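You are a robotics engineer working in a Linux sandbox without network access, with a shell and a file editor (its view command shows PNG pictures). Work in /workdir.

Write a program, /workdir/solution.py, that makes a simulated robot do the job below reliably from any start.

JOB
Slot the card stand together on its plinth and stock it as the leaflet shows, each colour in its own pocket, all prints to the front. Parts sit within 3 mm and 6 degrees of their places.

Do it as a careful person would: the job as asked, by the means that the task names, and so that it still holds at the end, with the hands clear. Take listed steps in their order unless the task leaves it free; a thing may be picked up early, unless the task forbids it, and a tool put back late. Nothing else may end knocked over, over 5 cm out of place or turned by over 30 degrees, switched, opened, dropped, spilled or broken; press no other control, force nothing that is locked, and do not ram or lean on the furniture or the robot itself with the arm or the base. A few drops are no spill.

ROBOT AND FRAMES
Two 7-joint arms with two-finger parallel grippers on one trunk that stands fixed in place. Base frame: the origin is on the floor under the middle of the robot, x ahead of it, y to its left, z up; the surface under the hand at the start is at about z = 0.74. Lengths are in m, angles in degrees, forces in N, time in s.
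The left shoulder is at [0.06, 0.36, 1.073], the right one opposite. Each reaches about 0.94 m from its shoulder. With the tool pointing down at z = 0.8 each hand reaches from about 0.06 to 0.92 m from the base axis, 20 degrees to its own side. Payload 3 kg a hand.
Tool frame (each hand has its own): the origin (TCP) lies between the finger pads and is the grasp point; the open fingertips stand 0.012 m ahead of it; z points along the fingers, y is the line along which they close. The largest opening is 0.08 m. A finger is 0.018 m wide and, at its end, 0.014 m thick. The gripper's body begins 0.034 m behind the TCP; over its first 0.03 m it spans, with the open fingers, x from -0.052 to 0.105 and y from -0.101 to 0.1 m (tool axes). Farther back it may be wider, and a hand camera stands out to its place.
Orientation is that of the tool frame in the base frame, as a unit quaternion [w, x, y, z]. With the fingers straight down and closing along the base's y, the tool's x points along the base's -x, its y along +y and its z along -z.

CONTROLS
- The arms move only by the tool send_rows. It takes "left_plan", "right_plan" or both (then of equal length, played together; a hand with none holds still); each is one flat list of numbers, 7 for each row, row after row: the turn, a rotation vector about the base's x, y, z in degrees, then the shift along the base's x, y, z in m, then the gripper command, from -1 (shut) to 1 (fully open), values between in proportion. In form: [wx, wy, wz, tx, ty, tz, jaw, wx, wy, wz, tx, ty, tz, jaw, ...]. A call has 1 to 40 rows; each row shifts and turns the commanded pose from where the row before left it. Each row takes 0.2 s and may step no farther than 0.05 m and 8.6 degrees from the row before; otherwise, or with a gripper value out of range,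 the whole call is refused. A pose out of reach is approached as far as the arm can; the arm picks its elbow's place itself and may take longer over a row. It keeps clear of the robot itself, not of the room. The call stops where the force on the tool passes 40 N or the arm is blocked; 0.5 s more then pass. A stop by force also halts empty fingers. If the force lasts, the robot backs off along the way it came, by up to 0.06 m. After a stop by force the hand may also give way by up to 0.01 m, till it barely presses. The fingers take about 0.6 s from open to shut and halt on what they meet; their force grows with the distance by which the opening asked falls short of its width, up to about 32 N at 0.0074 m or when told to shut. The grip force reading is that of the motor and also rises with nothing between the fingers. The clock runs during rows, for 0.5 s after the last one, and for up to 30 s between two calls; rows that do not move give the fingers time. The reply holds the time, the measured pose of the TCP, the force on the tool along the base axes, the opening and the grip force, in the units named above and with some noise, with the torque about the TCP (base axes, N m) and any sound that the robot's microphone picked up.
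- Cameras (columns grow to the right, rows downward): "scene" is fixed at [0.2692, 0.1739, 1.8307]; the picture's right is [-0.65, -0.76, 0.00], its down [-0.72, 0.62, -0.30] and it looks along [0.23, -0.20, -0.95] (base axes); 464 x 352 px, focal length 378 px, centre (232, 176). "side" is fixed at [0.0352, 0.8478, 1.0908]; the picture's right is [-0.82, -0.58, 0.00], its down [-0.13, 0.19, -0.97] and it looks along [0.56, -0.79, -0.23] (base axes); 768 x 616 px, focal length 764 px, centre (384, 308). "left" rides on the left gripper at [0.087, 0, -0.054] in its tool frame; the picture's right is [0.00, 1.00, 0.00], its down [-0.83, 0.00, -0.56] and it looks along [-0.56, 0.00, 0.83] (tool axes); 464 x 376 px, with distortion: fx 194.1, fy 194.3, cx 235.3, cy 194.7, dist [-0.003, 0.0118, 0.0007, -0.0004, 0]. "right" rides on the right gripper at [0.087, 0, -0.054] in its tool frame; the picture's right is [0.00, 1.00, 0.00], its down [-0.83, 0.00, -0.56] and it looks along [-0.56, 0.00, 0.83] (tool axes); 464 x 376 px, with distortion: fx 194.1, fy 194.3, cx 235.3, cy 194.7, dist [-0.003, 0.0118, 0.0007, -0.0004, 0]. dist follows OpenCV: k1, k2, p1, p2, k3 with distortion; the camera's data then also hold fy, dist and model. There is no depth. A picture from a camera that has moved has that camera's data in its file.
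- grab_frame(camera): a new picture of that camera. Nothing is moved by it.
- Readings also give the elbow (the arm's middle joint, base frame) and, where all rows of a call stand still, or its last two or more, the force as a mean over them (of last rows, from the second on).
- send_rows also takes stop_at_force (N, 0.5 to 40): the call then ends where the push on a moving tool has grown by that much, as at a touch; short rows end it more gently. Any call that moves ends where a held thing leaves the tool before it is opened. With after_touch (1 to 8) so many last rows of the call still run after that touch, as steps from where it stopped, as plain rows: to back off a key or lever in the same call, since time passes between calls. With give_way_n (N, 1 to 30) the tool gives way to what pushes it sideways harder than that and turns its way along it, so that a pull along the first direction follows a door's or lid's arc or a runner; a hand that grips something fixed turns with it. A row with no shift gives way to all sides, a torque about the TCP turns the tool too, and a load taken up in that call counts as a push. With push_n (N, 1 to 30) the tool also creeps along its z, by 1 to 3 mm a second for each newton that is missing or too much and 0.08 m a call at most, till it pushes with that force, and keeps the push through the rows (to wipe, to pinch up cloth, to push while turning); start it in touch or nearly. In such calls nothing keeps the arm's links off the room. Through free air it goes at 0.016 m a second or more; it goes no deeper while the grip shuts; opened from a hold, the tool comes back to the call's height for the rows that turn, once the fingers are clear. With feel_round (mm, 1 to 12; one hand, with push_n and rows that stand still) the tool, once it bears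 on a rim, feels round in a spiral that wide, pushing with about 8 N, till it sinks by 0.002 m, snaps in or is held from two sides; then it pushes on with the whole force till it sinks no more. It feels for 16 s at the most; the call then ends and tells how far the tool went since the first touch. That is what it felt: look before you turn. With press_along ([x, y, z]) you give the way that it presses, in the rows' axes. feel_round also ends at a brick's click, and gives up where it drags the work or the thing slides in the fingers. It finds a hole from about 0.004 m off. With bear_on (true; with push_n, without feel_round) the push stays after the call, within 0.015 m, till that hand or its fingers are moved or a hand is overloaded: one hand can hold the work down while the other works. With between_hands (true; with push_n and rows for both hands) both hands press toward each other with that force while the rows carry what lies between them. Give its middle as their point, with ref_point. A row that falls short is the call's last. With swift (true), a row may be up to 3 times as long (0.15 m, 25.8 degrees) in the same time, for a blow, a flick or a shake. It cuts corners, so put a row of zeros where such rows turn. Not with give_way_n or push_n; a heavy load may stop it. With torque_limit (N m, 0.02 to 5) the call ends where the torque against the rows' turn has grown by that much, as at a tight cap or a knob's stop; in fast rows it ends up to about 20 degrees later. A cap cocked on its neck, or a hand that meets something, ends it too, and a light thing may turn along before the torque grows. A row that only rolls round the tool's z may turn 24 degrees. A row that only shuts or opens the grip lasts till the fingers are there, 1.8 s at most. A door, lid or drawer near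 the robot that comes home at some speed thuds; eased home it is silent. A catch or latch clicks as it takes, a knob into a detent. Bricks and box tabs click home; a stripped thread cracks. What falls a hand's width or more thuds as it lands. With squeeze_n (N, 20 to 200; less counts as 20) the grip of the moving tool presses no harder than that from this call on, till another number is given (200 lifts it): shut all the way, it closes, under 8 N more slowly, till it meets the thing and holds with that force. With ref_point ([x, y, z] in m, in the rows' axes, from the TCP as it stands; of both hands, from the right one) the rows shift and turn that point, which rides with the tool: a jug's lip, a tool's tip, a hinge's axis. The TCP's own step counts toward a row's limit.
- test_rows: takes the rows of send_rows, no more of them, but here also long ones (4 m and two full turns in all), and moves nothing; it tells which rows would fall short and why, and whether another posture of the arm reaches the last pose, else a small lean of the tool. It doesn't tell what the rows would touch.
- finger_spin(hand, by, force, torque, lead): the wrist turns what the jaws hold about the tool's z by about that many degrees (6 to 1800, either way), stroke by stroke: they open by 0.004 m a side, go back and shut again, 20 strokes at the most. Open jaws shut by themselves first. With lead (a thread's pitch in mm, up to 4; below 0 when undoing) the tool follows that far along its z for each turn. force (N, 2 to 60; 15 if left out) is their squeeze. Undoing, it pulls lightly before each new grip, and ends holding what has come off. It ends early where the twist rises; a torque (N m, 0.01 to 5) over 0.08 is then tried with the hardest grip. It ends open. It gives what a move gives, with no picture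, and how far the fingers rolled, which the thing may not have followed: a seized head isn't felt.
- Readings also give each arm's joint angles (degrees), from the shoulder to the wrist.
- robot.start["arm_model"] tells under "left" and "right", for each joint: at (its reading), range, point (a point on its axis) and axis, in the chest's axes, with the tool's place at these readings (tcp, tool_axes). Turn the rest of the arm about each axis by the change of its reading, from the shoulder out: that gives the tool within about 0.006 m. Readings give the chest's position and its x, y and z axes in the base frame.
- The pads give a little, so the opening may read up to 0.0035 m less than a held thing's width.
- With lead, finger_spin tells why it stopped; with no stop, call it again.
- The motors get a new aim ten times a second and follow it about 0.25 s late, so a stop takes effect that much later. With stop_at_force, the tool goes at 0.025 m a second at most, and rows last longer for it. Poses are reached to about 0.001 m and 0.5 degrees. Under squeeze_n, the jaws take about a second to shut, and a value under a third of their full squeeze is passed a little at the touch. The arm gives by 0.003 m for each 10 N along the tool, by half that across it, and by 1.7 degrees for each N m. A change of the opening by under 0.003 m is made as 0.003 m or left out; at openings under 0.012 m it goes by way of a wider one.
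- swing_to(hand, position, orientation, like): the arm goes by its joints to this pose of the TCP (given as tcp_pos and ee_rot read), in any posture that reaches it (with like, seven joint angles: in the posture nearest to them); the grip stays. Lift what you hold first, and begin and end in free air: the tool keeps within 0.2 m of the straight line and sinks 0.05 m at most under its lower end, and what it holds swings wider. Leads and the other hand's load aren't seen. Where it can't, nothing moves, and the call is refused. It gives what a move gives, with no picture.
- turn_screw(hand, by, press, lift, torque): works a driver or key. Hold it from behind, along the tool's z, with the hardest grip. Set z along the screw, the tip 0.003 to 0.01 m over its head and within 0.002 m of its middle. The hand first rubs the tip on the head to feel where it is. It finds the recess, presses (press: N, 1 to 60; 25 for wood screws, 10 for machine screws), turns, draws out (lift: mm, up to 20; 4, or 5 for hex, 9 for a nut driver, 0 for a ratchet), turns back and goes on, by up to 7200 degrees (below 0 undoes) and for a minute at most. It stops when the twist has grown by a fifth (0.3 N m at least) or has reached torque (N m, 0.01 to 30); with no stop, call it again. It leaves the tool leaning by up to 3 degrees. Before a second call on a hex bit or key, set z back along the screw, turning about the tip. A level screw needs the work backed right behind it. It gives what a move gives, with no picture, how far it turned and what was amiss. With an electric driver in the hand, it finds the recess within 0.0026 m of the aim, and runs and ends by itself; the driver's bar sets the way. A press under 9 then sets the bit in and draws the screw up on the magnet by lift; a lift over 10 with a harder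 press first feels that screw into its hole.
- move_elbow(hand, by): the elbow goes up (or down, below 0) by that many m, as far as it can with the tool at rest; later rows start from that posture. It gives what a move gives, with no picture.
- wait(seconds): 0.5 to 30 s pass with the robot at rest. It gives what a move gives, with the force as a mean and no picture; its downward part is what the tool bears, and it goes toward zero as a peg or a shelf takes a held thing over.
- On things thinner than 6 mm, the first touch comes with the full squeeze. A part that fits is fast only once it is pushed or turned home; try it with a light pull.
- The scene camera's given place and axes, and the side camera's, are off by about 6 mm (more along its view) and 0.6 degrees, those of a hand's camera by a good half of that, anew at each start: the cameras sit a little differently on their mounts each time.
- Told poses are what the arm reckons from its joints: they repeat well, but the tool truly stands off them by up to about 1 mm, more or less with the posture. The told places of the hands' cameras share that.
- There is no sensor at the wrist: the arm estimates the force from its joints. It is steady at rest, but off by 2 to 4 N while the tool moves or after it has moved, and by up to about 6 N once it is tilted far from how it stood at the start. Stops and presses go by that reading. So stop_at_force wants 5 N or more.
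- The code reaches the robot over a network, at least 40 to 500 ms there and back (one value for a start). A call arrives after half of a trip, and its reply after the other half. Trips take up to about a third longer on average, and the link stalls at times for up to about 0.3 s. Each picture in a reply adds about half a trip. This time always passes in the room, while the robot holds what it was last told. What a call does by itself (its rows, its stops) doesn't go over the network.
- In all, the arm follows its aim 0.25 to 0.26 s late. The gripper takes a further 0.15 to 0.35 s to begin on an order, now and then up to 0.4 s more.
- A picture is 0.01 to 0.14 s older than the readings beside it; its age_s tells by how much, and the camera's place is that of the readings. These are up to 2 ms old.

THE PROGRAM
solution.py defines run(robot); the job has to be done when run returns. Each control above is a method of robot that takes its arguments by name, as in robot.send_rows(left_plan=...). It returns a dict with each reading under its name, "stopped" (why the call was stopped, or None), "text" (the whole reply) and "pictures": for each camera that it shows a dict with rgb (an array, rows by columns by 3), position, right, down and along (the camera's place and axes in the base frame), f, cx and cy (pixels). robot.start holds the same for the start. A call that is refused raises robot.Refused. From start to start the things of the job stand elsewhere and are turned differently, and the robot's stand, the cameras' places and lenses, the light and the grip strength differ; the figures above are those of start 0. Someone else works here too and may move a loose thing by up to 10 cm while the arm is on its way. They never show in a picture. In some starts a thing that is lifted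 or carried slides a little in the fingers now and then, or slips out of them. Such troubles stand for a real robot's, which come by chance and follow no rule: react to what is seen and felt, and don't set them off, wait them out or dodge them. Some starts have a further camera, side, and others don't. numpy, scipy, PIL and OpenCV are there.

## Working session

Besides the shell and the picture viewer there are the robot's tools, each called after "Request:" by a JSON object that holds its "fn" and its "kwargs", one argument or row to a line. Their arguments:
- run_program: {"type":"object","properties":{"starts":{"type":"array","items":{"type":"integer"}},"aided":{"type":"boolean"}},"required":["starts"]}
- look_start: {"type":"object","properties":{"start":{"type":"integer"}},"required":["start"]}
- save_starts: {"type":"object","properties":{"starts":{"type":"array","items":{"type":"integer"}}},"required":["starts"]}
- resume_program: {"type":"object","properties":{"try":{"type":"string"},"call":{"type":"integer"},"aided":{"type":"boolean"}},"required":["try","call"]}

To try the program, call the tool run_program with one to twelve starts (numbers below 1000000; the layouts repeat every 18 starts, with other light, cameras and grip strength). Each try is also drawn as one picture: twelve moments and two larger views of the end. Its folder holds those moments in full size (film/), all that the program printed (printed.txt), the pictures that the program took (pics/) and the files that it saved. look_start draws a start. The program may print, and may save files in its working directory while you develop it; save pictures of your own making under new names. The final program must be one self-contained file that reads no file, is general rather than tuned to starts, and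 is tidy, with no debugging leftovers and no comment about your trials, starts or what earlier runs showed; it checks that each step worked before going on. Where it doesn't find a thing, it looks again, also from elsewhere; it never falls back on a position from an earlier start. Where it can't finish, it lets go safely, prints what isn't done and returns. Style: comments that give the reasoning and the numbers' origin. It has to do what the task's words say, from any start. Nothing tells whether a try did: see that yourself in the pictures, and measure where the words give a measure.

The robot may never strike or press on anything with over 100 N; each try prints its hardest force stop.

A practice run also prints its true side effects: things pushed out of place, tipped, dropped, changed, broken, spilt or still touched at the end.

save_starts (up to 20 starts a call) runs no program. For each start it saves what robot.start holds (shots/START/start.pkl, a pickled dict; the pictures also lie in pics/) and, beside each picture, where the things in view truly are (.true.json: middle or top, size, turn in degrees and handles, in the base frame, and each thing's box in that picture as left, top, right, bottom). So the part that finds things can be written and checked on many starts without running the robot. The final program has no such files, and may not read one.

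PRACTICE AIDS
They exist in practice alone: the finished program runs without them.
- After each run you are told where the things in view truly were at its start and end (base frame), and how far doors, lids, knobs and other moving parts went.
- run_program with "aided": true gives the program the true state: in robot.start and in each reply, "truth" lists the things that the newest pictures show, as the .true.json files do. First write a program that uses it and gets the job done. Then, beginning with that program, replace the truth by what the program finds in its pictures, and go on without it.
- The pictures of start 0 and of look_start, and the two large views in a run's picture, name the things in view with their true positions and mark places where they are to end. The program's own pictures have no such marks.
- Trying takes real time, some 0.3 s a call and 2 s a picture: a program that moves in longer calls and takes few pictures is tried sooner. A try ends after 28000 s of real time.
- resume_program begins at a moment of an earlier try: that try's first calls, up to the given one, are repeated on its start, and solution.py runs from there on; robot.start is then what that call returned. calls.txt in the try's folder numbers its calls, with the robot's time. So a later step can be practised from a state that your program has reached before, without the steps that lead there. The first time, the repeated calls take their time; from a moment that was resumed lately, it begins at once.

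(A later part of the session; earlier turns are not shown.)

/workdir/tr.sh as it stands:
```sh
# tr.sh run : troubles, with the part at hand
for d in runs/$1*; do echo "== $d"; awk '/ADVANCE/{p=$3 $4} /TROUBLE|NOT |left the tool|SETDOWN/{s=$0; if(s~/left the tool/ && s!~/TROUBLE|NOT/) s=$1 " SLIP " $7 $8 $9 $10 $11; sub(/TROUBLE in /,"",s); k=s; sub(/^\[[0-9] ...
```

Request:
{"fn": "run_program", "kwargs": {
  "starts": [64,65,66,67,68,69,70,71,72,73,74,75]
}}

```text
start 64: the program ran to its end; ended at 1182 s after 682 calls; force stops 0; side effects: none; picture: runs/036_start64/film.png
truly, at the start (base frame, m): card stand plinth middle [0.508, 0.081, 0.748], turned -93.0 degrees; price sign middle [0.382, 0.449, 0.77], turned -100.0 degrees; low cross board middle [0.427, 0.441, 0.777], turned -100.0 degrees; cross board middle [0.471, 0.434, 0.792], turned -100.0 degrees; cross board middle [0.515, 0.426, 0.792], turned -100.0 degrees; tall cross board middle [0.56, 0.419, 0.797], turned -100.0 degrees; stepped cheek middle [0.604, 0.411, 0.802], turned -100.0 degrees; stepped cheek middle [0.648, 0.404, 0.802], turned -100.0 degrees; pocket shelf middle [0.319, -0.251, 0.777], turned -106.0 degrees; pocket shelf middle [0.404, -0.21, 0.778], turned -90.0 degrees; pocket shelf middle [0.463, -0.21, 0.778], turned -90.0 degrees; note card pack middle [0.579, -0.221, 0.798], turned -107.0 degrees; note card pack middle [0.619, -0.06, 0.79], turned 4.0 degrees; note card pack middle [0.522, -0.266, 0.798], turned -90.0 degrees; note card pack middle [0.704, -0.221, 0.756], turned 142.0 degrees; note card pack middle [0.592, -0.132, 0.798], turned -153.0 degrees
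truly, at the end (base frame, m): card stand plinth middle [0.508, 0.081, 0.748], turned -93.0 degrees; price sign middle [0.434, 0.084, 0.767], turned -93.0 degrees; low cross board middle [0.465, 0.083, 0.787], turned -93.0 degrees; cross board middle [0.501, 0.081, 0.802], turned -93.0 degrees; cross board middle [0.537, 0.079, 0.832], turned -93.0 degrees; tall cross board middle [0.573, 0.078, 0.867], turned -93.0 degrees; stepped cheek middle [0.516, 0.01, 0.799], turned -3.0 degrees; stepped cheek middle [0.523, 0.15, 0.799], turned -3.0 degrees; pocket shelf middle [0.483, 0.082, 0.812], turned 87.0 degrees; pocket shelf middle [0.555, 0.077, 0.872], turned 87.0 degrees; pocket shelf middle [0.519, 0.079, 0.842], turned -93.0 degrees; note card pack middle [0.485, 0.125, 0.837], turned -92.0 degrees; note card pack middle [0.481, 0.038, 0.837], turned -93.0 degrees; note card pack middle [0.521, 0.124, 0.867], turned -92.0 degrees; note card pack middle [0.517, 0.034, 0.867], turned -92.0 degrees; note card pack middle [0.557, 0.12, 0.897], turned -92.0 degrees

start 65: the program ran to its end; ended at 1449 s after 858 calls; force stops 0; side effects: none; picture: runs/036_start65/film.png
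truly, at the start (base frame, m): card stand plinth middle [0.508, 0.077, 0.748], turned -92.0 degrees; price sign middle [0.371, 0.397, 0.77], turned -105.0 degrees; low cross board middle [0.415, 0.385, 0.777], turned -105.0 degrees; cross board middle [0.458, 0.374, 0.792], turned -105.0 degrees; cross board middle [0.502, 0.362, 0.792], turned -105.0 degrees; tall cross board middle [0.545, 0.35, 0.797], turned -105.0 degrees; stepped cheek middle [0.589, 0.339, 0.802], turned -105.0 degrees; stepped cheek middle [0.632, 0.327, 0.802], turned -105.0 degrees; pocket shelf middle [0.345, -0.21, 0.778], turned -90.0 degrees; pocket shelf middle [0.404, -0.21, 0.778], turned -90.0 degrees; pocket shelf middle [0.463, -0.21, 0.778], turned -90.0 degrees; note card pack middle [0.555, -0.375, 0.765], turned -55.0 degrees; note card pack middle [0.641, -0.176, 0.798], turned 122.0 degrees; note card pack middle [0.457, -0.4, 0.752], turned 163.0 degrees; note card pack middle [0.77, -0.279, 0.79], turned -70.0 degrees; note card pack middle [0.578, -0.154, 0.798], turned -90.0 degrees
truly, at the end (base frame, m): card stand plinth middle [0.508, 0.079, 0.748], turned -92.0 degrees; price sign middle [0.434, 0.081, 0.767], turned -92.0 degrees; low cross board middle [0.465, 0.08, 0.787], turned -92.0 degrees; cross board middle [0.501, 0.079, 0.802], turned 88.0 degrees; cross board middle [0.537, 0.078, 0.832], turned 88.0 degrees; tall cross board middle [0.573, 0.076, 0.867], turned 88.0 degrees; stepped cheek middle [0.517, 0.008, 0.799], turned -2.0 degrees; stepped cheek middle [0.522, 0.148, 0.799], turned -2.0 degrees; pocket shelf middle [0.519, 0.078, 0.842], turned 88.0 degrees; pocket shelf middle [0.555, 0.078, 0.872], turned 88.0 degrees; pocket shelf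 middle [0.483, 0.08, 0.812], turned -92.0 degrees; note card pack middle [0.485, 0.124, 0.837], turned -92.0 degrees; note card pack middle [0.482, 0.034, 0.837], turned -93.0 degrees; note card pack middle [0.52, 0.122, 0.867], turned -93.0 degrees; note card pack middle [0.517, 0.034, 0.867], turned -93.0 degrees; note card pack middle [0.557, 0.119, 0.897], turned -92.0 degrees

start 66: the program ran to its end; ended at 1405 s after 703 calls; force stops 0; side effects: none; picture: runs/036_start66/film.png
truly, at the start (base frame, m): card stand plinth middle [0.57, -0.022, 0.748], turned -84.0 degrees; price sign middle [0.435, 0.31, 0.77], turned -100.0 degrees; low cross board middle [0.479, 0.302, 0.777], turned -100.0 degrees; cross board middle [0.523, 0.294, 0.792], turned -100.0 degrees; cross board middle [0.568, 0.286, 0.792], turned -100.0 degrees; tall cross board middle [0.612, 0.278, 0.797], turned -100.0 degrees; stepped cheek middle [0.656, 0.27, 0.802], turned -100.0 degrees; stepped cheek middle [0.7, 0.263, 0.802], turned -100.0 degrees; pocket shelf middle [0.395, -0.31, 0.778], turned -90.0 degrees; pocket shelf middle [0.454, -0.31, 0.778], turned -90.0 degrees; pocket shelf middle [0.513, -0.31, 0.778], turned -90.0 degrees; note card pack middle [0.669, -0.458, 0.79], turned -157.0 degrees; note card pack middle [0.739, -0.328, 0.79], turned -100.0 degrees; note card pack middle [0.558, -0.473, 0.79], turned -146.0 degrees; note card pack middle [0.648, -0.355, 0.798], turned -131.0 degrees; note card pack middle [0.615, -0.132, 0.764], turned 7.0 degrees
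truly, at the end (base frame, m): card stand plinth middle [0.57, -0.021, 0.748], turned -84.0 degrees; price sign middle [0.496, -0.029, 0.767], turned -84.0 degrees; low cross board middle [0.527, -0.026, 0.787], turned -83.0 degrees; cross board middle [0.563, -0.022, 0.802], turned -84.0 degrees; cross board middle [0.599, -0.018, 0.832], turned -83.0 degrees; tall cross board middle [0.635, -0.014, 0.867], turned -83.0 degrees; stepped cheek middle [0.589, -0.09, 0.799], turned 6.0 degrees; stepped cheek middle [0.573, 0.049, 0.799], turned 6.0 degrees; pocket shelf middle [0.581, -0.02, 0.842], turned 96.0 degrees; pocket shelf middle [0.617, -0.015, 0.872], turned -83.0 degrees; pocket shelf middle [0.545, -0.024, 0.812], turned -84.0 degrees; note card pack middle [0.541, 0.019, 0.837], turned -84.0 degrees; note card pack middle [0.549, -0.069, 0.837], turned -83.0 degrees; note card pack middle [0.576, 0.023, 0.867], turned -83.0 degrees; note card pack middle [0.586, -0.064, 0.867], turned -83.0 degrees; note card pack middle [0.612, 0.027, 0.897], turned -84.0 degrees

start 67: the program ran to its end; ended at 1468 s after 702 calls; force stops 0; side effects: none; picture: runs/036_start67/film.png
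truly, at the start (base frame, m): card stand plinth middle [0.516, 0.065, 0.748], turned -90.0 degrees; price sign middle [0.387, 0.319, 0.77], turned -77.0 degrees; low cross board middle [0.431, 0.329, 0.777], turned -77.0 degrees; cross board middle [0.475, 0.339, 0.792], turned -77.0 degrees; cross board middle [0.519, 0.349, 0.792], turned -77.0 degrees; tall cross board middle [0.563, 0.359, 0.797], turned -77.0 degrees; stepped cheek middle [0.607, 0.369, 0.802], turned -77.0 degrees; stepped cheek middle [0.65, 0.378, 0.802], turned -77.0 degrees; pocket shelf middle [0.304, -0.164, 0.774], turned -97.0 degrees; pocket shelf middle [0.404, -0.21, 0.778], turned -90.0 degrees; pocket shelf middle [0.463, -0.21, 0.778], turned -90.0 degrees; note card pack middle [0.598, -0.399, 0.752], turned -133.0 degrees; note card pack middle [0.701, -0.143, 0.768], turned -89.0 degrees; note card pack middle [0.522, -0.266, 0.798], turned -90.0 degrees; note card pack middle [0.733, -0.25, 0.79], turned 60.0 degrees; note card pack middle [0.578, -0.154, 0.798], turned -90.0 degrees
truly, at the end (base frame, m): card stand plinth middle [0.516, 0.065, 0.748], turned -90.0 degrees; price sign middle [0.442, 0.064, 0.767], turned -90.0 degrees; low cross board middle [0.473, 0.065, 0.787], turned -90.0 degrees; cross board middle [0.509, 0.065, 0.802], turned -90.0 degrees; cross board middle [0.545, 0.065, 0.832], turned -90.0 degrees; tall cross board middle [0.581, 0.065, 0.867], turned -90.0 degrees; stepped cheek middle [0.528, -0.005, 0.799], turned 0.0 degrees; stepped cheek middle [0.527, 0.135, 0.799], turned 0.0 degrees; pocket shelf middle [0.564, 0.065, 0.872], turned 91.0 degrees; pocket shelf middle [0.527, 0.064, 0.842], turned 91.0 degrees; pocket shelf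 middle [0.492, 0.065, 0.812], turned -90.0 degrees; note card pack middle [0.49, 0.109, 0.837], turned -89.0 degrees; note card pack middle [0.491, 0.021, 0.837], turned -90.0 degrees; note card pack middle [0.527, 0.109, 0.867], turned -88.0 degrees; note card pack middle [0.527, 0.021, 0.867], turned -89.0 degrees; note card pack middle [0.564, 0.109, 0.897], turned -90.0 degrees

start 68: the program ran to its end; ended at 1088 s after 636 calls; force stops 0; side effects: none; picture: runs/036_start68/film.png
truly, at the start (base frame, m): card stand plinth middle [0.602, 0.127, 0.748], turned -89.0 degrees; price sign middle [0.461, 0.448, 0.77], turned -105.0 degrees; low cross board middle [0.504, 0.437, 0.777], turned -105.0 degrees; cross board middle [0.548, 0.425, 0.792], turned -105.0 degrees; cross board middle [0.591, 0.413, 0.792], turned -105.0 degrees; tall cross board middle [0.635, 0.401, 0.797], turned -105.0 degrees; stepped cheek middle [0.678, 0.389, 0.802], turned -105.0 degrees; stepped cheek middle [0.721, 0.377, 0.802], turned -105.0 degrees; pocket shelf middle [0.445, -0.21, 0.778], turned -90.0 degrees; pocket shelf middle [0.496, -0.255, 0.778], turned 88.0 degrees; pocket shelf middle [0.563, -0.21, 0.778], turned -90.0 degrees; note card pack middle [0.678, -0.266, 0.798], turned -90.0 degrees; note card pack middle [0.753, -0.095, 0.798], turned -170.0 degrees; note card pack middle [0.622, -0.266, 0.798], turned -90.0 degrees; note card pack middle [0.75, -0.223, 0.798], turned 110.0 degrees; note card pack middle [0.678, -0.154, 0.798], turned -90.0 degrees
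truly, at the end (base frame, m): card stand plinth middle [0.601, 0.126, 0.748], turned -89.0 degrees; price sign middle [0.527, 0.124, 0.767], turned -89.0 degrees; low cross board middle [0.559, 0.125, 0.787], turned -89.0 degrees; cross board middle [0.595, 0.126, 0.802], turned -89.0 degrees; cross board middle [0.631, 0.127, 0.832], turned -89.0 degrees; tall cross board middle [0.667, 0.128, 0.867], turned -89.0 degrees; stepped cheek middle [0.614, 0.057, 0.799], turned 1.0 degrees; stepped cheek middle [0.611, 0.197, 0.799], turned 1.0 degrees; pocket shelf middle [0.577, 0.126, 0.812], turned 91.0 degrees; pocket shelf middle [0.649, 0.128, 0.872], turned 91.0 degrees; pocket shelf middle [0.612, 0.127, 0.842], turned -89.0 degrees; note card pack middle [0.575, 0.168, 0.837], turned -89.0 degrees; note card pack middle [0.577, 0.082, 0.837], turned -88.0 degrees; note card pack middle [0.611, 0.171, 0.867], turned -89.0 degrees; note card pack middle [0.614, 0.082, 0.867], turned -89.0 degrees; note card pack middle [0.649, 0.171, 0.897], turned -87.0 degrees

start 69: the program ran to its end; ended at 747 s after 407 calls; force stops 0; side effects: none; picture: runs/036_start69/film.png
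truly, at the start (base frame, m): card stand plinth middle [0.5, -0.017, 0.748], turned -106.0 degrees; price sign middle [0.38, 0.258, 0.77], turned -92.0 degrees; low cross board middle [0.425, 0.256, 0.777], turned -92.0 degrees; cross board middle [0.47, 0.254, 0.792], turned -92.0 degrees; cross board middle [0.515, 0.252, 0.792], turned -92.0 degrees; tall cross board middle [0.56, 0.25, 0.797], turned -92.0 degrees; stepped cheek middle [0.605, 0.248, 0.802], turned -92.0 degrees; stepped cheek middle [0.65, 0.246, 0.802], turned -92.0 degrees; pocket shelf middle [0.345, -0.31, 0.778], turned -90.0 degrees; pocket shelf middle [0.404, -0.31, 0.778], turned -90.0 degrees; pocket shelf middle [0.463, -0.31, 0.778], turned -90.0 degrees; note card pack middle [0.578, -0.366, 0.798], turned -90.0 degrees; note card pack middle [0.65, -0.219, 0.798], turned -47.0 degrees; note card pack middle [0.522, -0.366, 0.798], turned -90.0 degrees; note card pack middle [0.725, -0.383, 0.752], turned -127.0 degrees; note card pack middle [0.578, -0.254, 0.798], turned -90.0 degrees
truly, at the end (base frame, m): card stand plinth middle [0.5, -0.018, 0.748], turned -106.0 degrees; price sign middle [0.38, 0.258, 0.77], turned -92.0 degrees; low cross board middle [0.459, -0.006, 0.787], turned -106.0 degrees; cross board middle [0.493, -0.016, 0.802], turned -106.0 degrees; cross board middle [0.528, -0.026, 0.832], turned -106.0 degrees; tall cross board middle [0.563, -0.036, 0.867], turned -106.0 degrees; stepped cheek middle [0.492, -0.088, 0.799], turned -16.0 degrees; stepped cheek middle [0.53, 0.046, 0.799], turned -16.0 degrees; pocket shelf middle [0.366, -0.3, 0.778], turned -91.0 degrees; pocket shelf middle [0.545, -0.03, 0.872], turned 74.0 degrees; pocket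 shelf middle [0.512, -0.02, 0.842], turned -106.0 degrees; note card pack middle [0.578, -0.366, 0.798], turned -90.0 degrees; note card pack middle [0.65, -0.219, 0.798], turned -47.0 degrees; note card pack middle [0.522, -0.366, 0.798], turned -90.0 degrees; note card pack middle [0.725, -0.383, 0.752], turned -127.0 degrees; note card pack middle [0.578, -0.254, 0.798], turned -90.0 degrees
Stopped, since the shelf 3 is not as it should be. Not done: price sign, shelf 3, pink pack, red pack, yellow pack, green pack, blue pack, purple pack.

start 70: the program ran to its end; ended at 1173 s after 692 calls; force stops 0; side effects: none; picture: runs/036_start70/film.png
truly, at the start (base frame, m): card stand plinth middle [0.468, -0.022, 0.748], turned -87.0 degrees; price sign middle [0.31, 0.227, 0.77], turned -75.0 degrees; low cross board middle [0.353, 0.239, 0.777], turned -75.0 degrees; cross board middle [0.397, 0.25, 0.792], turned -75.0 degrees; cross board middle [0.44, 0.262, 0.792], turned -75.0 degrees; tall cross board middle [0.484, 0.273, 0.797], turned -75.0 degrees; stepped cheek middle [0.527, 0.285, 0.802], turned -75.0 degrees; stepped cheek middle [0.571, 0.296, 0.802], turned -75.0 degrees; pocket shelf middle [0.276, -0.261, 0.778], turned -106.0 degrees; pocket shelf middle [0.349, -0.305, 0.778], turned -92.0 degrees; pocket shelf middle [0.418, -0.359, 0.778], turned -88.0 degrees; note card pack middle [0.543, -0.391, 0.798], turned -30.0 degrees; note card pack middle [0.593, -0.31, 0.798], turned 3.0 degrees; note card pack middle [0.467, -0.457, 0.795], turned -102.0 degrees; note card pack middle [0.698, -0.323, 0.79], turned 22.0 degrees; note card pack middle [0.54, -0.221, 0.798], turned 142.0 degrees
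truly, at the end (base frame, m): card stand plinth middle [0.469, -0.022, 0.748], turned -87.0 degrees; price sign middle [0.395, -0.026, 0.767], turned -87.0 degrees; low cross board middle [0.426, -0.024, 0.787], turned -87.0 degrees; cross board middle [0.463, -0.023, 0.802], turned -87.0 degrees; cross board middle [0.499, -0.021, 0.832], turned -87.0 degrees; tall cross board middle [0.535, -0.019, 0.867], turned -87.0 degrees; stepped cheek middle [0.484, -0.092, 0.799], turned 3.0 degrees; stepped cheek middle [0.477, 0.048, 0.799], turned 3.0 degrees; pocket shelf middle [0.517, -0.02, 0.872], turned 93.0 degrees; pocket shelf middle [0.481, -0.022, 0.842], turned 93.0 degrees; pocket shelf middle [0.444, -0.024, 0.812], turned -87.0 degrees; note card pack middle [0.442, 0.019, 0.837], turned -87.0 degrees; note card pack middle [0.447, -0.067, 0.837], turned -87.0 degrees; note card pack middle [0.478, 0.021, 0.867], turned -86.0 degrees; note card pack middle [0.482, -0.066, 0.867], turned -87.0 degrees; note card pack middle [0.515, 0.024, 0.897], turned -87.0 degrees

start 71: the program ran to its end; ended at 1287 s after 751 calls; force stops 0; side effects: none; picture: runs/036_start71/film.png
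truly, at the start (base frame, m): card stand plinth middle [0.469, -0.024, 0.748], turned -96.0 degrees; price sign middle [0.308, 0.271, 0.77], turned -89.0 degrees; low cross board middle [0.353, 0.272, 0.777], turned -89.0 degrees; cross board middle [0.398, 0.273, 0.792], turned -89.0 degrees; cross board middle [0.443, 0.274, 0.792], turned -89.0 degrees; tall cross board middle [0.488, 0.275, 0.797], turned -89.0 degrees; stepped cheek middle [0.533, 0.276, 0.802], turned -89.0 degrees; stepped cheek middle [0.578, 0.276, 0.802], turned -89.0 degrees; pocket shelf middle [0.295, -0.31, 0.778], turned -90.0 degrees; pocket shelf middle [0.354, -0.31, 0.778], turned -90.0 degrees; pocket shelf middle [0.413, -0.31, 0.778], turned -90.0 degrees; note card pack middle [0.616, -0.508, 0.752], turned 178.0 degrees; note card pack middle [0.712, -0.327, 0.79], turned 69.0 degrees; note card pack middle [0.472, -0.366, 0.798], turned -90.0 degrees; note card pack middle [0.634, -0.376, 0.795], turned 16.0 degrees; note card pack middle [0.528, -0.254, 0.798], turned -90.0 degrees
truly, at the end (base frame, m): card stand plinth middle [0.469, -0.024, 0.748], turned -96.0 degrees; price sign middle [0.395, -0.017, 0.767], turned -95.0 degrees; low cross board middle [0.426, -0.02, 0.787], turned -96.0 degrees; cross board middle [0.462, -0.024, 0.802], turned -96.0 degrees; cross board middle [0.498, -0.027, 0.832], turned -96.0 degrees; tall cross board middle [0.534, -0.031, 0.867], turned -96.0 degrees; stepped cheek middle [0.473, -0.095, 0.799], turned -6.0 degrees; stepped cheek middle [0.487, 0.044, 0.799], turned -6.0 degrees; pocket shelf middle [0.48, -0.027, 0.842], turned 85.0 degrees; pocket shelf middle [0.516, -0.029, 0.872], turned 84.0 degrees; pocket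 shelf middle [0.444, -0.022, 0.812], turned -96.0 degrees; note card pack middle [0.449, 0.022, 0.837], turned -96.0 degrees; note card pack middle [0.44, -0.065, 0.837], turned -97.0 degrees; note card pack middle [0.485, 0.018, 0.867], turned -97.0 degrees; note card pack middle [0.476, -0.069, 0.867], turned -97.0 degrees; note card pack middle [0.52, 0.013, 0.897], turned -97.0 degrees

start 72: the program ran to its end; ended at 1005 s after 634 calls; force stops 0; side effects: none; picture: runs/036_start72/film.png
truly, at the start (base frame, m): card stand plinth middle [0.516, -0.044, 0.748], turned -94.0 degrees; price sign middle [0.38, 0.315, 0.77], turned -72.0 degrees; low cross board middle [0.423, 0.329, 0.777], turned -72.0 degrees; cross board middle [0.466, 0.342, 0.792], turned -72.0 degrees; cross board middle [0.509, 0.356, 0.792], turned -72.0 degrees; tall cross board middle [0.552, 0.37, 0.797], turned -72.0 degrees; stepped cheek middle [0.595, 0.384, 0.802], turned -72.0 degrees; stepped cheek middle [0.637, 0.398, 0.802], turned -72.0 degrees; pocket shelf middle [0.3, -0.325, 0.773], turned -87.0 degrees; pocket shelf middle [0.404, -0.31, 0.778], turned -90.0 degrees; pocket shelf middle [0.463, -0.31, 0.778], turned -90.0 degrees; note card pack middle [0.578, -0.366, 0.798], turned -90.0 degrees; note card pack middle [0.632, -0.24, 0.798], turned 72.0 degrees; note card pack middle [0.522, -0.366, 0.798], turned -90.0 degrees; note card pack middle [0.7, -0.311, 0.79], turned -121.0 degrees; note card pack middle [0.578, -0.254, 0.798], turned -90.0 degrees
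truly, at the end (base frame, m): card stand plinth middle [0.516, -0.044, 0.748], turned -94.0 degrees; price sign middle [0.442, -0.039, 0.767], turned -94.0 degrees; low cross board middle [0.473, -0.041, 0.787], turned -94.0 degrees; cross board middle [0.509, -0.043, 0.802], turned -94.0 degrees; cross board middle [0.545, -0.046, 0.832], turned -94.0 degrees; tall cross board middle [0.581, -0.048, 0.867], turned -94.0 degrees; stepped cheek middle [0.523, -0.114, 0.799], turned -4.0 degrees; stepped cheek middle [0.532, 0.026, 0.799], turned -4.0 degrees; pocket shelf middle [0.491, -0.042, 0.812], turned 86.0 degrees; pocket shelf middle [0.563, -0.047, 0.872], turned 86.0 degrees; pocket shelf middle [0.527, -0.044, 0.842], turned -94.0 degrees; note card pack middle [0.495, 0.002, 0.837], turned -93.0 degrees; note card pack middle [0.488, -0.085, 0.837], turned -94.0 degrees; note card pack middle [0.53, 0.0, 0.867], turned -93.0 degrees; note card pack middle [0.524, -0.087, 0.867], turned -94.0 degrees; note card pack middle [0.565, -0.004, 0.897], turned -94.0 degrees

start 73: the program ran to its end; ended at 1490 s after 782 calls; force stops 0; side effects: none; picture: runs/036_start73/film.png
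truly, at the start (base frame, m): card stand plinth middle [0.528, -0.066, 0.748], turned -90.0 degrees; price sign middle [0.383, 0.251, 0.77], turned -96.0 degrees; low cross board middle [0.428, 0.246, 0.777], turned -96.0 degrees; cross board middle [0.473, 0.241, 0.792], turned -96.0 degrees; cross board middle [0.518, 0.236, 0.792], turned -96.0 degrees; tall cross board middle [0.562, 0.231, 0.797], turned -96.0 degrees; stepped cheek middle [0.607, 0.226, 0.802], turned -96.0 degrees; stepped cheek middle [0.652, 0.221, 0.802], turned -96.0 degrees; pocket shelf middle [0.345, -0.36, 0.778], turned -90.0 degrees; pocket shelf middle [0.404, -0.36, 0.778], turned -90.0 degrees; pocket shelf middle [0.463, -0.36, 0.778], turned -90.0 degrees; note card pack middle [0.624, -0.543, 0.752], turned -2.0 degrees; note card pack middle [0.701, -0.405, 0.79], turned 46.0 degrees; note card pack middle [0.525, -0.472, 0.798], turned 75.0 degrees; note card pack middle [0.791, -0.304, 0.79], turned 0.0 degrees; note card pack middle [0.578, -0.304, 0.798], turned -90.0 degrees
truly, at the end (base frame, m): card stand plinth middle [0.529, -0.066, 0.748], turned -90.0 degrees; price sign middle [0.455, -0.066, 0.767], turned -90.0 degrees; low cross board middle [0.487, -0.066, 0.787], turned 90.0 degrees; cross board middle [0.523, -0.067, 0.802], turned -90.0 degrees; cross board middle [0.559, -0.066, 0.832], turned -90.0 degrees; tall cross board middle [0.595, -0.067, 0.867], turned -90.0 degrees; stepped cheek middle [0.541, -0.137, 0.799], turned 0.0 degrees; stepped cheek middle [0.541, 0.004, 0.799], turned 0.0 degrees; pocket shelf middle [0.505, -0.066, 0.812], turned 90.0 degrees; pocket shelf middle [0.576, -0.067, 0.872], turned 90.0 degrees; pocket shelf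 middle [0.541, -0.067, 0.842], turned -90.0 degrees; note card pack middle [0.504, -0.023, 0.837], turned -90.0 degrees; note card pack middle [0.505, -0.11, 0.837], turned -90.0 degrees; note card pack middle [0.541, -0.023, 0.867], turned -90.0 degrees; note card pack middle [0.54, -0.11, 0.867], turned -90.0 degrees; note card pack middle [0.577, -0.024, 0.897], turned -90.0 degrees

start 74: the program ran to its end; ended at 1139 s after 653 calls; force stops 0; side effects: none; picture: runs/036_start74/film.png
truly, at the start (base frame, m): card stand plinth middle [0.618, -0.04, 0.748], turned -95.0 degrees; price sign middle [0.48, 0.283, 0.77], turned -70.0 degrees; low cross board middle [0.522, 0.298, 0.777], turned -70.0 degrees; cross board middle [0.564, 0.314, 0.792], turned -70.0 degrees; cross board middle [0.607, 0.329, 0.792], turned -70.0 degrees; tall cross board middle [0.649, 0.344, 0.797], turned -70.0 degrees; stepped cheek middle [0.691, 0.359, 0.802], turned -70.0 degrees; stepped cheek middle [0.734, 0.374, 0.802], turned -70.0 degrees; pocket shelf middle [0.455, -0.375, 0.778], turned -86.0 degrees; pocket shelf middle [0.504, -0.31, 0.778], turned -90.0 degrees; pocket shelf middle [0.572, -0.337, 0.778], turned -94.0 degrees; note card pack middle [0.796, -0.441, 0.79], turned -54.0 degrees; note card pack middle [0.804, -0.347, 0.79], turned 29.0 degrees; note card pack middle [0.622, -0.366, 0.798], turned -90.0 degrees; note card pack middle [0.813, -0.219, 0.768], turned 50.0 degrees; note card pack middle [0.678, -0.254, 0.798], turned -90.0 degrees
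truly, at the end (base frame, m): card stand plinth middle [0.618, -0.041, 0.748], turned -95.0 degrees; price sign middle [0.544, -0.034, 0.767], turned -95.0 degrees; low cross board middle [0.575, -0.037, 0.787], turned -95.0 degrees; cross board middle [0.611, -0.04, 0.802], turned -95.0 degrees; cross board middle [0.647, -0.043, 0.832], turned -95.0 degrees; tall cross board middle [0.683, -0.047, 0.867], turned -95.0 degrees; stepped cheek middle [0.623, -0.112, 0.799], turned -5.0 degrees; stepped cheek middle [0.635, 0.028, 0.799], turned -5.0 degrees; pocket shelf middle [0.629, -0.042, 0.842], turned 85.0 degrees; pocket shelf middle [0.665, -0.045, 0.872], turned -95.0 degrees; pocket shelf middle [0.593, -0.039, 0.812], turned -95.0 degrees; note card pack middle [0.597, 0.006, 0.837], turned -97.0 degrees; note card pack middle [0.59, -0.083, 0.837], turned -96.0 degrees; note card pack middle [0.633, 0.002, 0.867], turned -97.0 degrees; note card pack middle [0.626, -0.086, 0.867], turned -96.0 degrees; note card pack middle [0.669, -0.002, 0.897], turned -97.0 degrees

start 75: the program ran to its end; ended at 1012 s after 648 calls; force stops 0; side effects: none; picture: runs/036_start75/film.png
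truly, at the start (base frame, m): card stand plinth middle [0.464, -0.015, 0.748], turned -95.0 degrees; price sign middle [0.314, 0.242, 0.77], turned -82.0 degrees; low cross board middle [0.359, 0.248, 0.777], turned -82.0 degrees; cross board middle [0.403, 0.255, 0.792], turned -82.0 degrees; cross board middle [0.448, 0.262, 0.792], turned -82.0 degrees; tall cross board middle [0.492, 0.268, 0.797], turned -82.0 degrees; stepped cheek middle [0.537, 0.275, 0.802], turned -82.0 degrees; stepped cheek middle [0.581, 0.282, 0.802], turned -82.0 degrees; pocket shelf middle [0.295, -0.31, 0.778], turned -90.0 degrees; pocket shelf middle [0.354, -0.31, 0.778], turned -90.0 degrees; pocket shelf middle [0.413, -0.31, 0.778], turned -90.0 degrees; note card pack middle [0.537, -0.418, 0.798], turned 167.0 degrees; note card pack middle [0.533, -0.144, 0.766], turned 51.0 degrees; note card pack middle [0.472, -0.366, 0.798], turned -90.0 degrees; note card pack middle [0.654, -0.356, 0.79], turned -17.0 degrees; note card pack middle [0.528, -0.254, 0.798], turned -90.0 degrees
truly, at the end (base frame, m): card stand plinth middle [0.464, -0.016, 0.748], turned -95.0 degrees; price sign middle [0.391, -0.01, 0.767], turned -95.0 degrees; low cross board middle [0.422, -0.012, 0.787], turned -95.0 degrees; cross board middle [0.458, -0.015, 0.802], turned -95.0 degrees; cross board middle [0.494, -0.018, 0.832], turned -95.0 degrees; tall cross board middle [0.53, -0.021, 0.867], turned -95.0 degrees; stepped cheek middle [0.47, -0.086, 0.799], turned -5.0 degrees; stepped cheek middle [0.482, 0.053, 0.799], turned -5.0 degrees; pocket shelf middle [0.476, -0.016, 0.842], turned 85.0 degrees; pocket shelf middle [0.512, -0.018, 0.872], turned 85.0 degrees; pocket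 shelf middle [0.441, -0.014, 0.812], turned -95.0 degrees; note card pack middle [0.444, 0.031, 0.837], turned -94.0 degrees; note card pack middle [0.437, -0.056, 0.837], turned -95.0 degrees; note card pack middle [0.479, 0.028, 0.867], turned -94.0 degrees; note card pack middle [0.473, -0.06, 0.867], turned -94.0 degrees; note card pack middle [0.516, 0.024, 0.897], turned -95.0 degrees
```

```bash
cd /workdir; cp -r src src_bak7; cat vend.py; python vend.py $(ls runs | grep 036_ | grep -v 69); bash tr.sh 036 80 5 | grep -v SETDOWN; grep -c . runs/036_*/printed.txt | tr '\n' ' '; grep -h MISPL runs/036_*/log.txt | tr '\n' ' '
```

```text
import cv2,sys,glob,numpy as np
ims=[]
for r in sys.argv[1:]:
    f=sorted(glob.glob(f'runs/{r}/film/*'))[-1]; im=cv2.imread(f); print(f,im.shape)
    ims.append(cv2.resize(im,(560,int(560*im.shape[0]/im.shape[1]))))
h=max(i.shape[0] for i in ims); ims=[np.pad(i,((0,h-i.shape[0]),(0,0),(0,0))) for i in ims]
if len(ims)%2: ims.append(0*ims[0])
cv2.imwrite('v/a.png',np.vstack([np.hstack(ims[i:i+2]) for i in range(0,len(ims),2)]))
runs/036_start64/film/11_1182s.png (400, 640, 3)
runs/036_start65/film/11_1449s.png (400, 640, 3)
runs/036_start66/film/11_1405s.png (400, 640, 3)
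runs/036_start67/film/11_1468s.png (400, 640, 3)
runs/036_start68/film/11_1088s.png (400, 640, 3)
runs/036_start70/film/11_1173s.png (400, 640, 3)
runs/036_start71/film/11_1287s.png (400, 640, 3)
runs/036_start72/film/11_1005s.png (400, 640, 3)
runs/036_start73/film/11_1490s.png (400, 640, 3)
runs/036_start74/film/11_1139s.png (400, 640, 3)
runs/036_start75/film/11_1012s.png (400, 640, 3)
== runs/036_start64
== runs/036_start65
board4 [241] SLIP [544.7350.3873.5]F[1.6,
board4 [241] pick : stopped in row 5 (left hand): the held thing left the tool
shelf2 [345] SLIP [393.6-169.1980.5]F
shelf2 [345] insert : stopped (right hand): the held thing left the tool
== runs/036_start66
shelf1 [404] SLIP [514.3-309.6844.6]F
shelf1 [404] pick : stopped in row 5 (right hand): the held thing left the tool
== runs/036_start67
pinkpack [409] pick : the fingers missed the pink pack
== runs/036_start68
board2 [157] SLIP [548.3424.4864.7]F[0.4,
board2 [157] pick : stopped in row 5 (left hand): the held thing left the tool
== runs/036_start69
shelf3 [351] measure : the shelf 3 is not as it should be
== runs/036_start70
bluepack [495] SLIP [527.1-348.8974.2]F
bluepack [495] insert : stopped (right hand): the held thing left the tool
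bluepack [518] SLIP [521.7-327.1878.8]F
bluepack [518] pick : stopped in row 5 (right hand): the held thing left the tool
redpack [573] SLIP [698.4-323.4874.]
== runs/036_start71
cheek1 [73] SLIP [508.5-99.955.]F
cheek1 [73] insert : stopped (left hand): the held thing left the tool
shelf2 [274] SLIP [375.-297.3970.8]F
shelf2 [274] insert : stopped (right hand): the held thing left the tool
== runs/036_start72
== runs/036_start73
pinkpack [492] SLIP [614.6-433.6875.4]F
pinkpack [492] pick : stopped in row 4 (right hand): the held thing left the tool
== runs/036_start74
== runs/036_start75
runs/036_start64/printed.txt:0 runs/036_start65/printed.txt:0 runs/036_start66/printed.txt:0 runs/036_start67/printed.txt:0 runs/036_start68/printed.txt:0 runs/036_start69/printed.txt:1 runs/036_start70/printed.txt:0 runs/036_start71/printed.txt:0 runs/036_start72/printed.txt:0 runs/036_start73/printed.txt:0 runs/036_start74/printed.txt:0 runs/036_start75/printed.txt:0 [680] MISPLACED [] [856] MISPLACED [] [701] MISPLACED [] [700] MISPLACED [] [634] MISPLACED [] [690] MISPLACED [] [749] MISPLACED [] [632] MISPLACED [] [780] MISPLACED [] [651] MISPLACED [] [646] MISPLACED [] 
```

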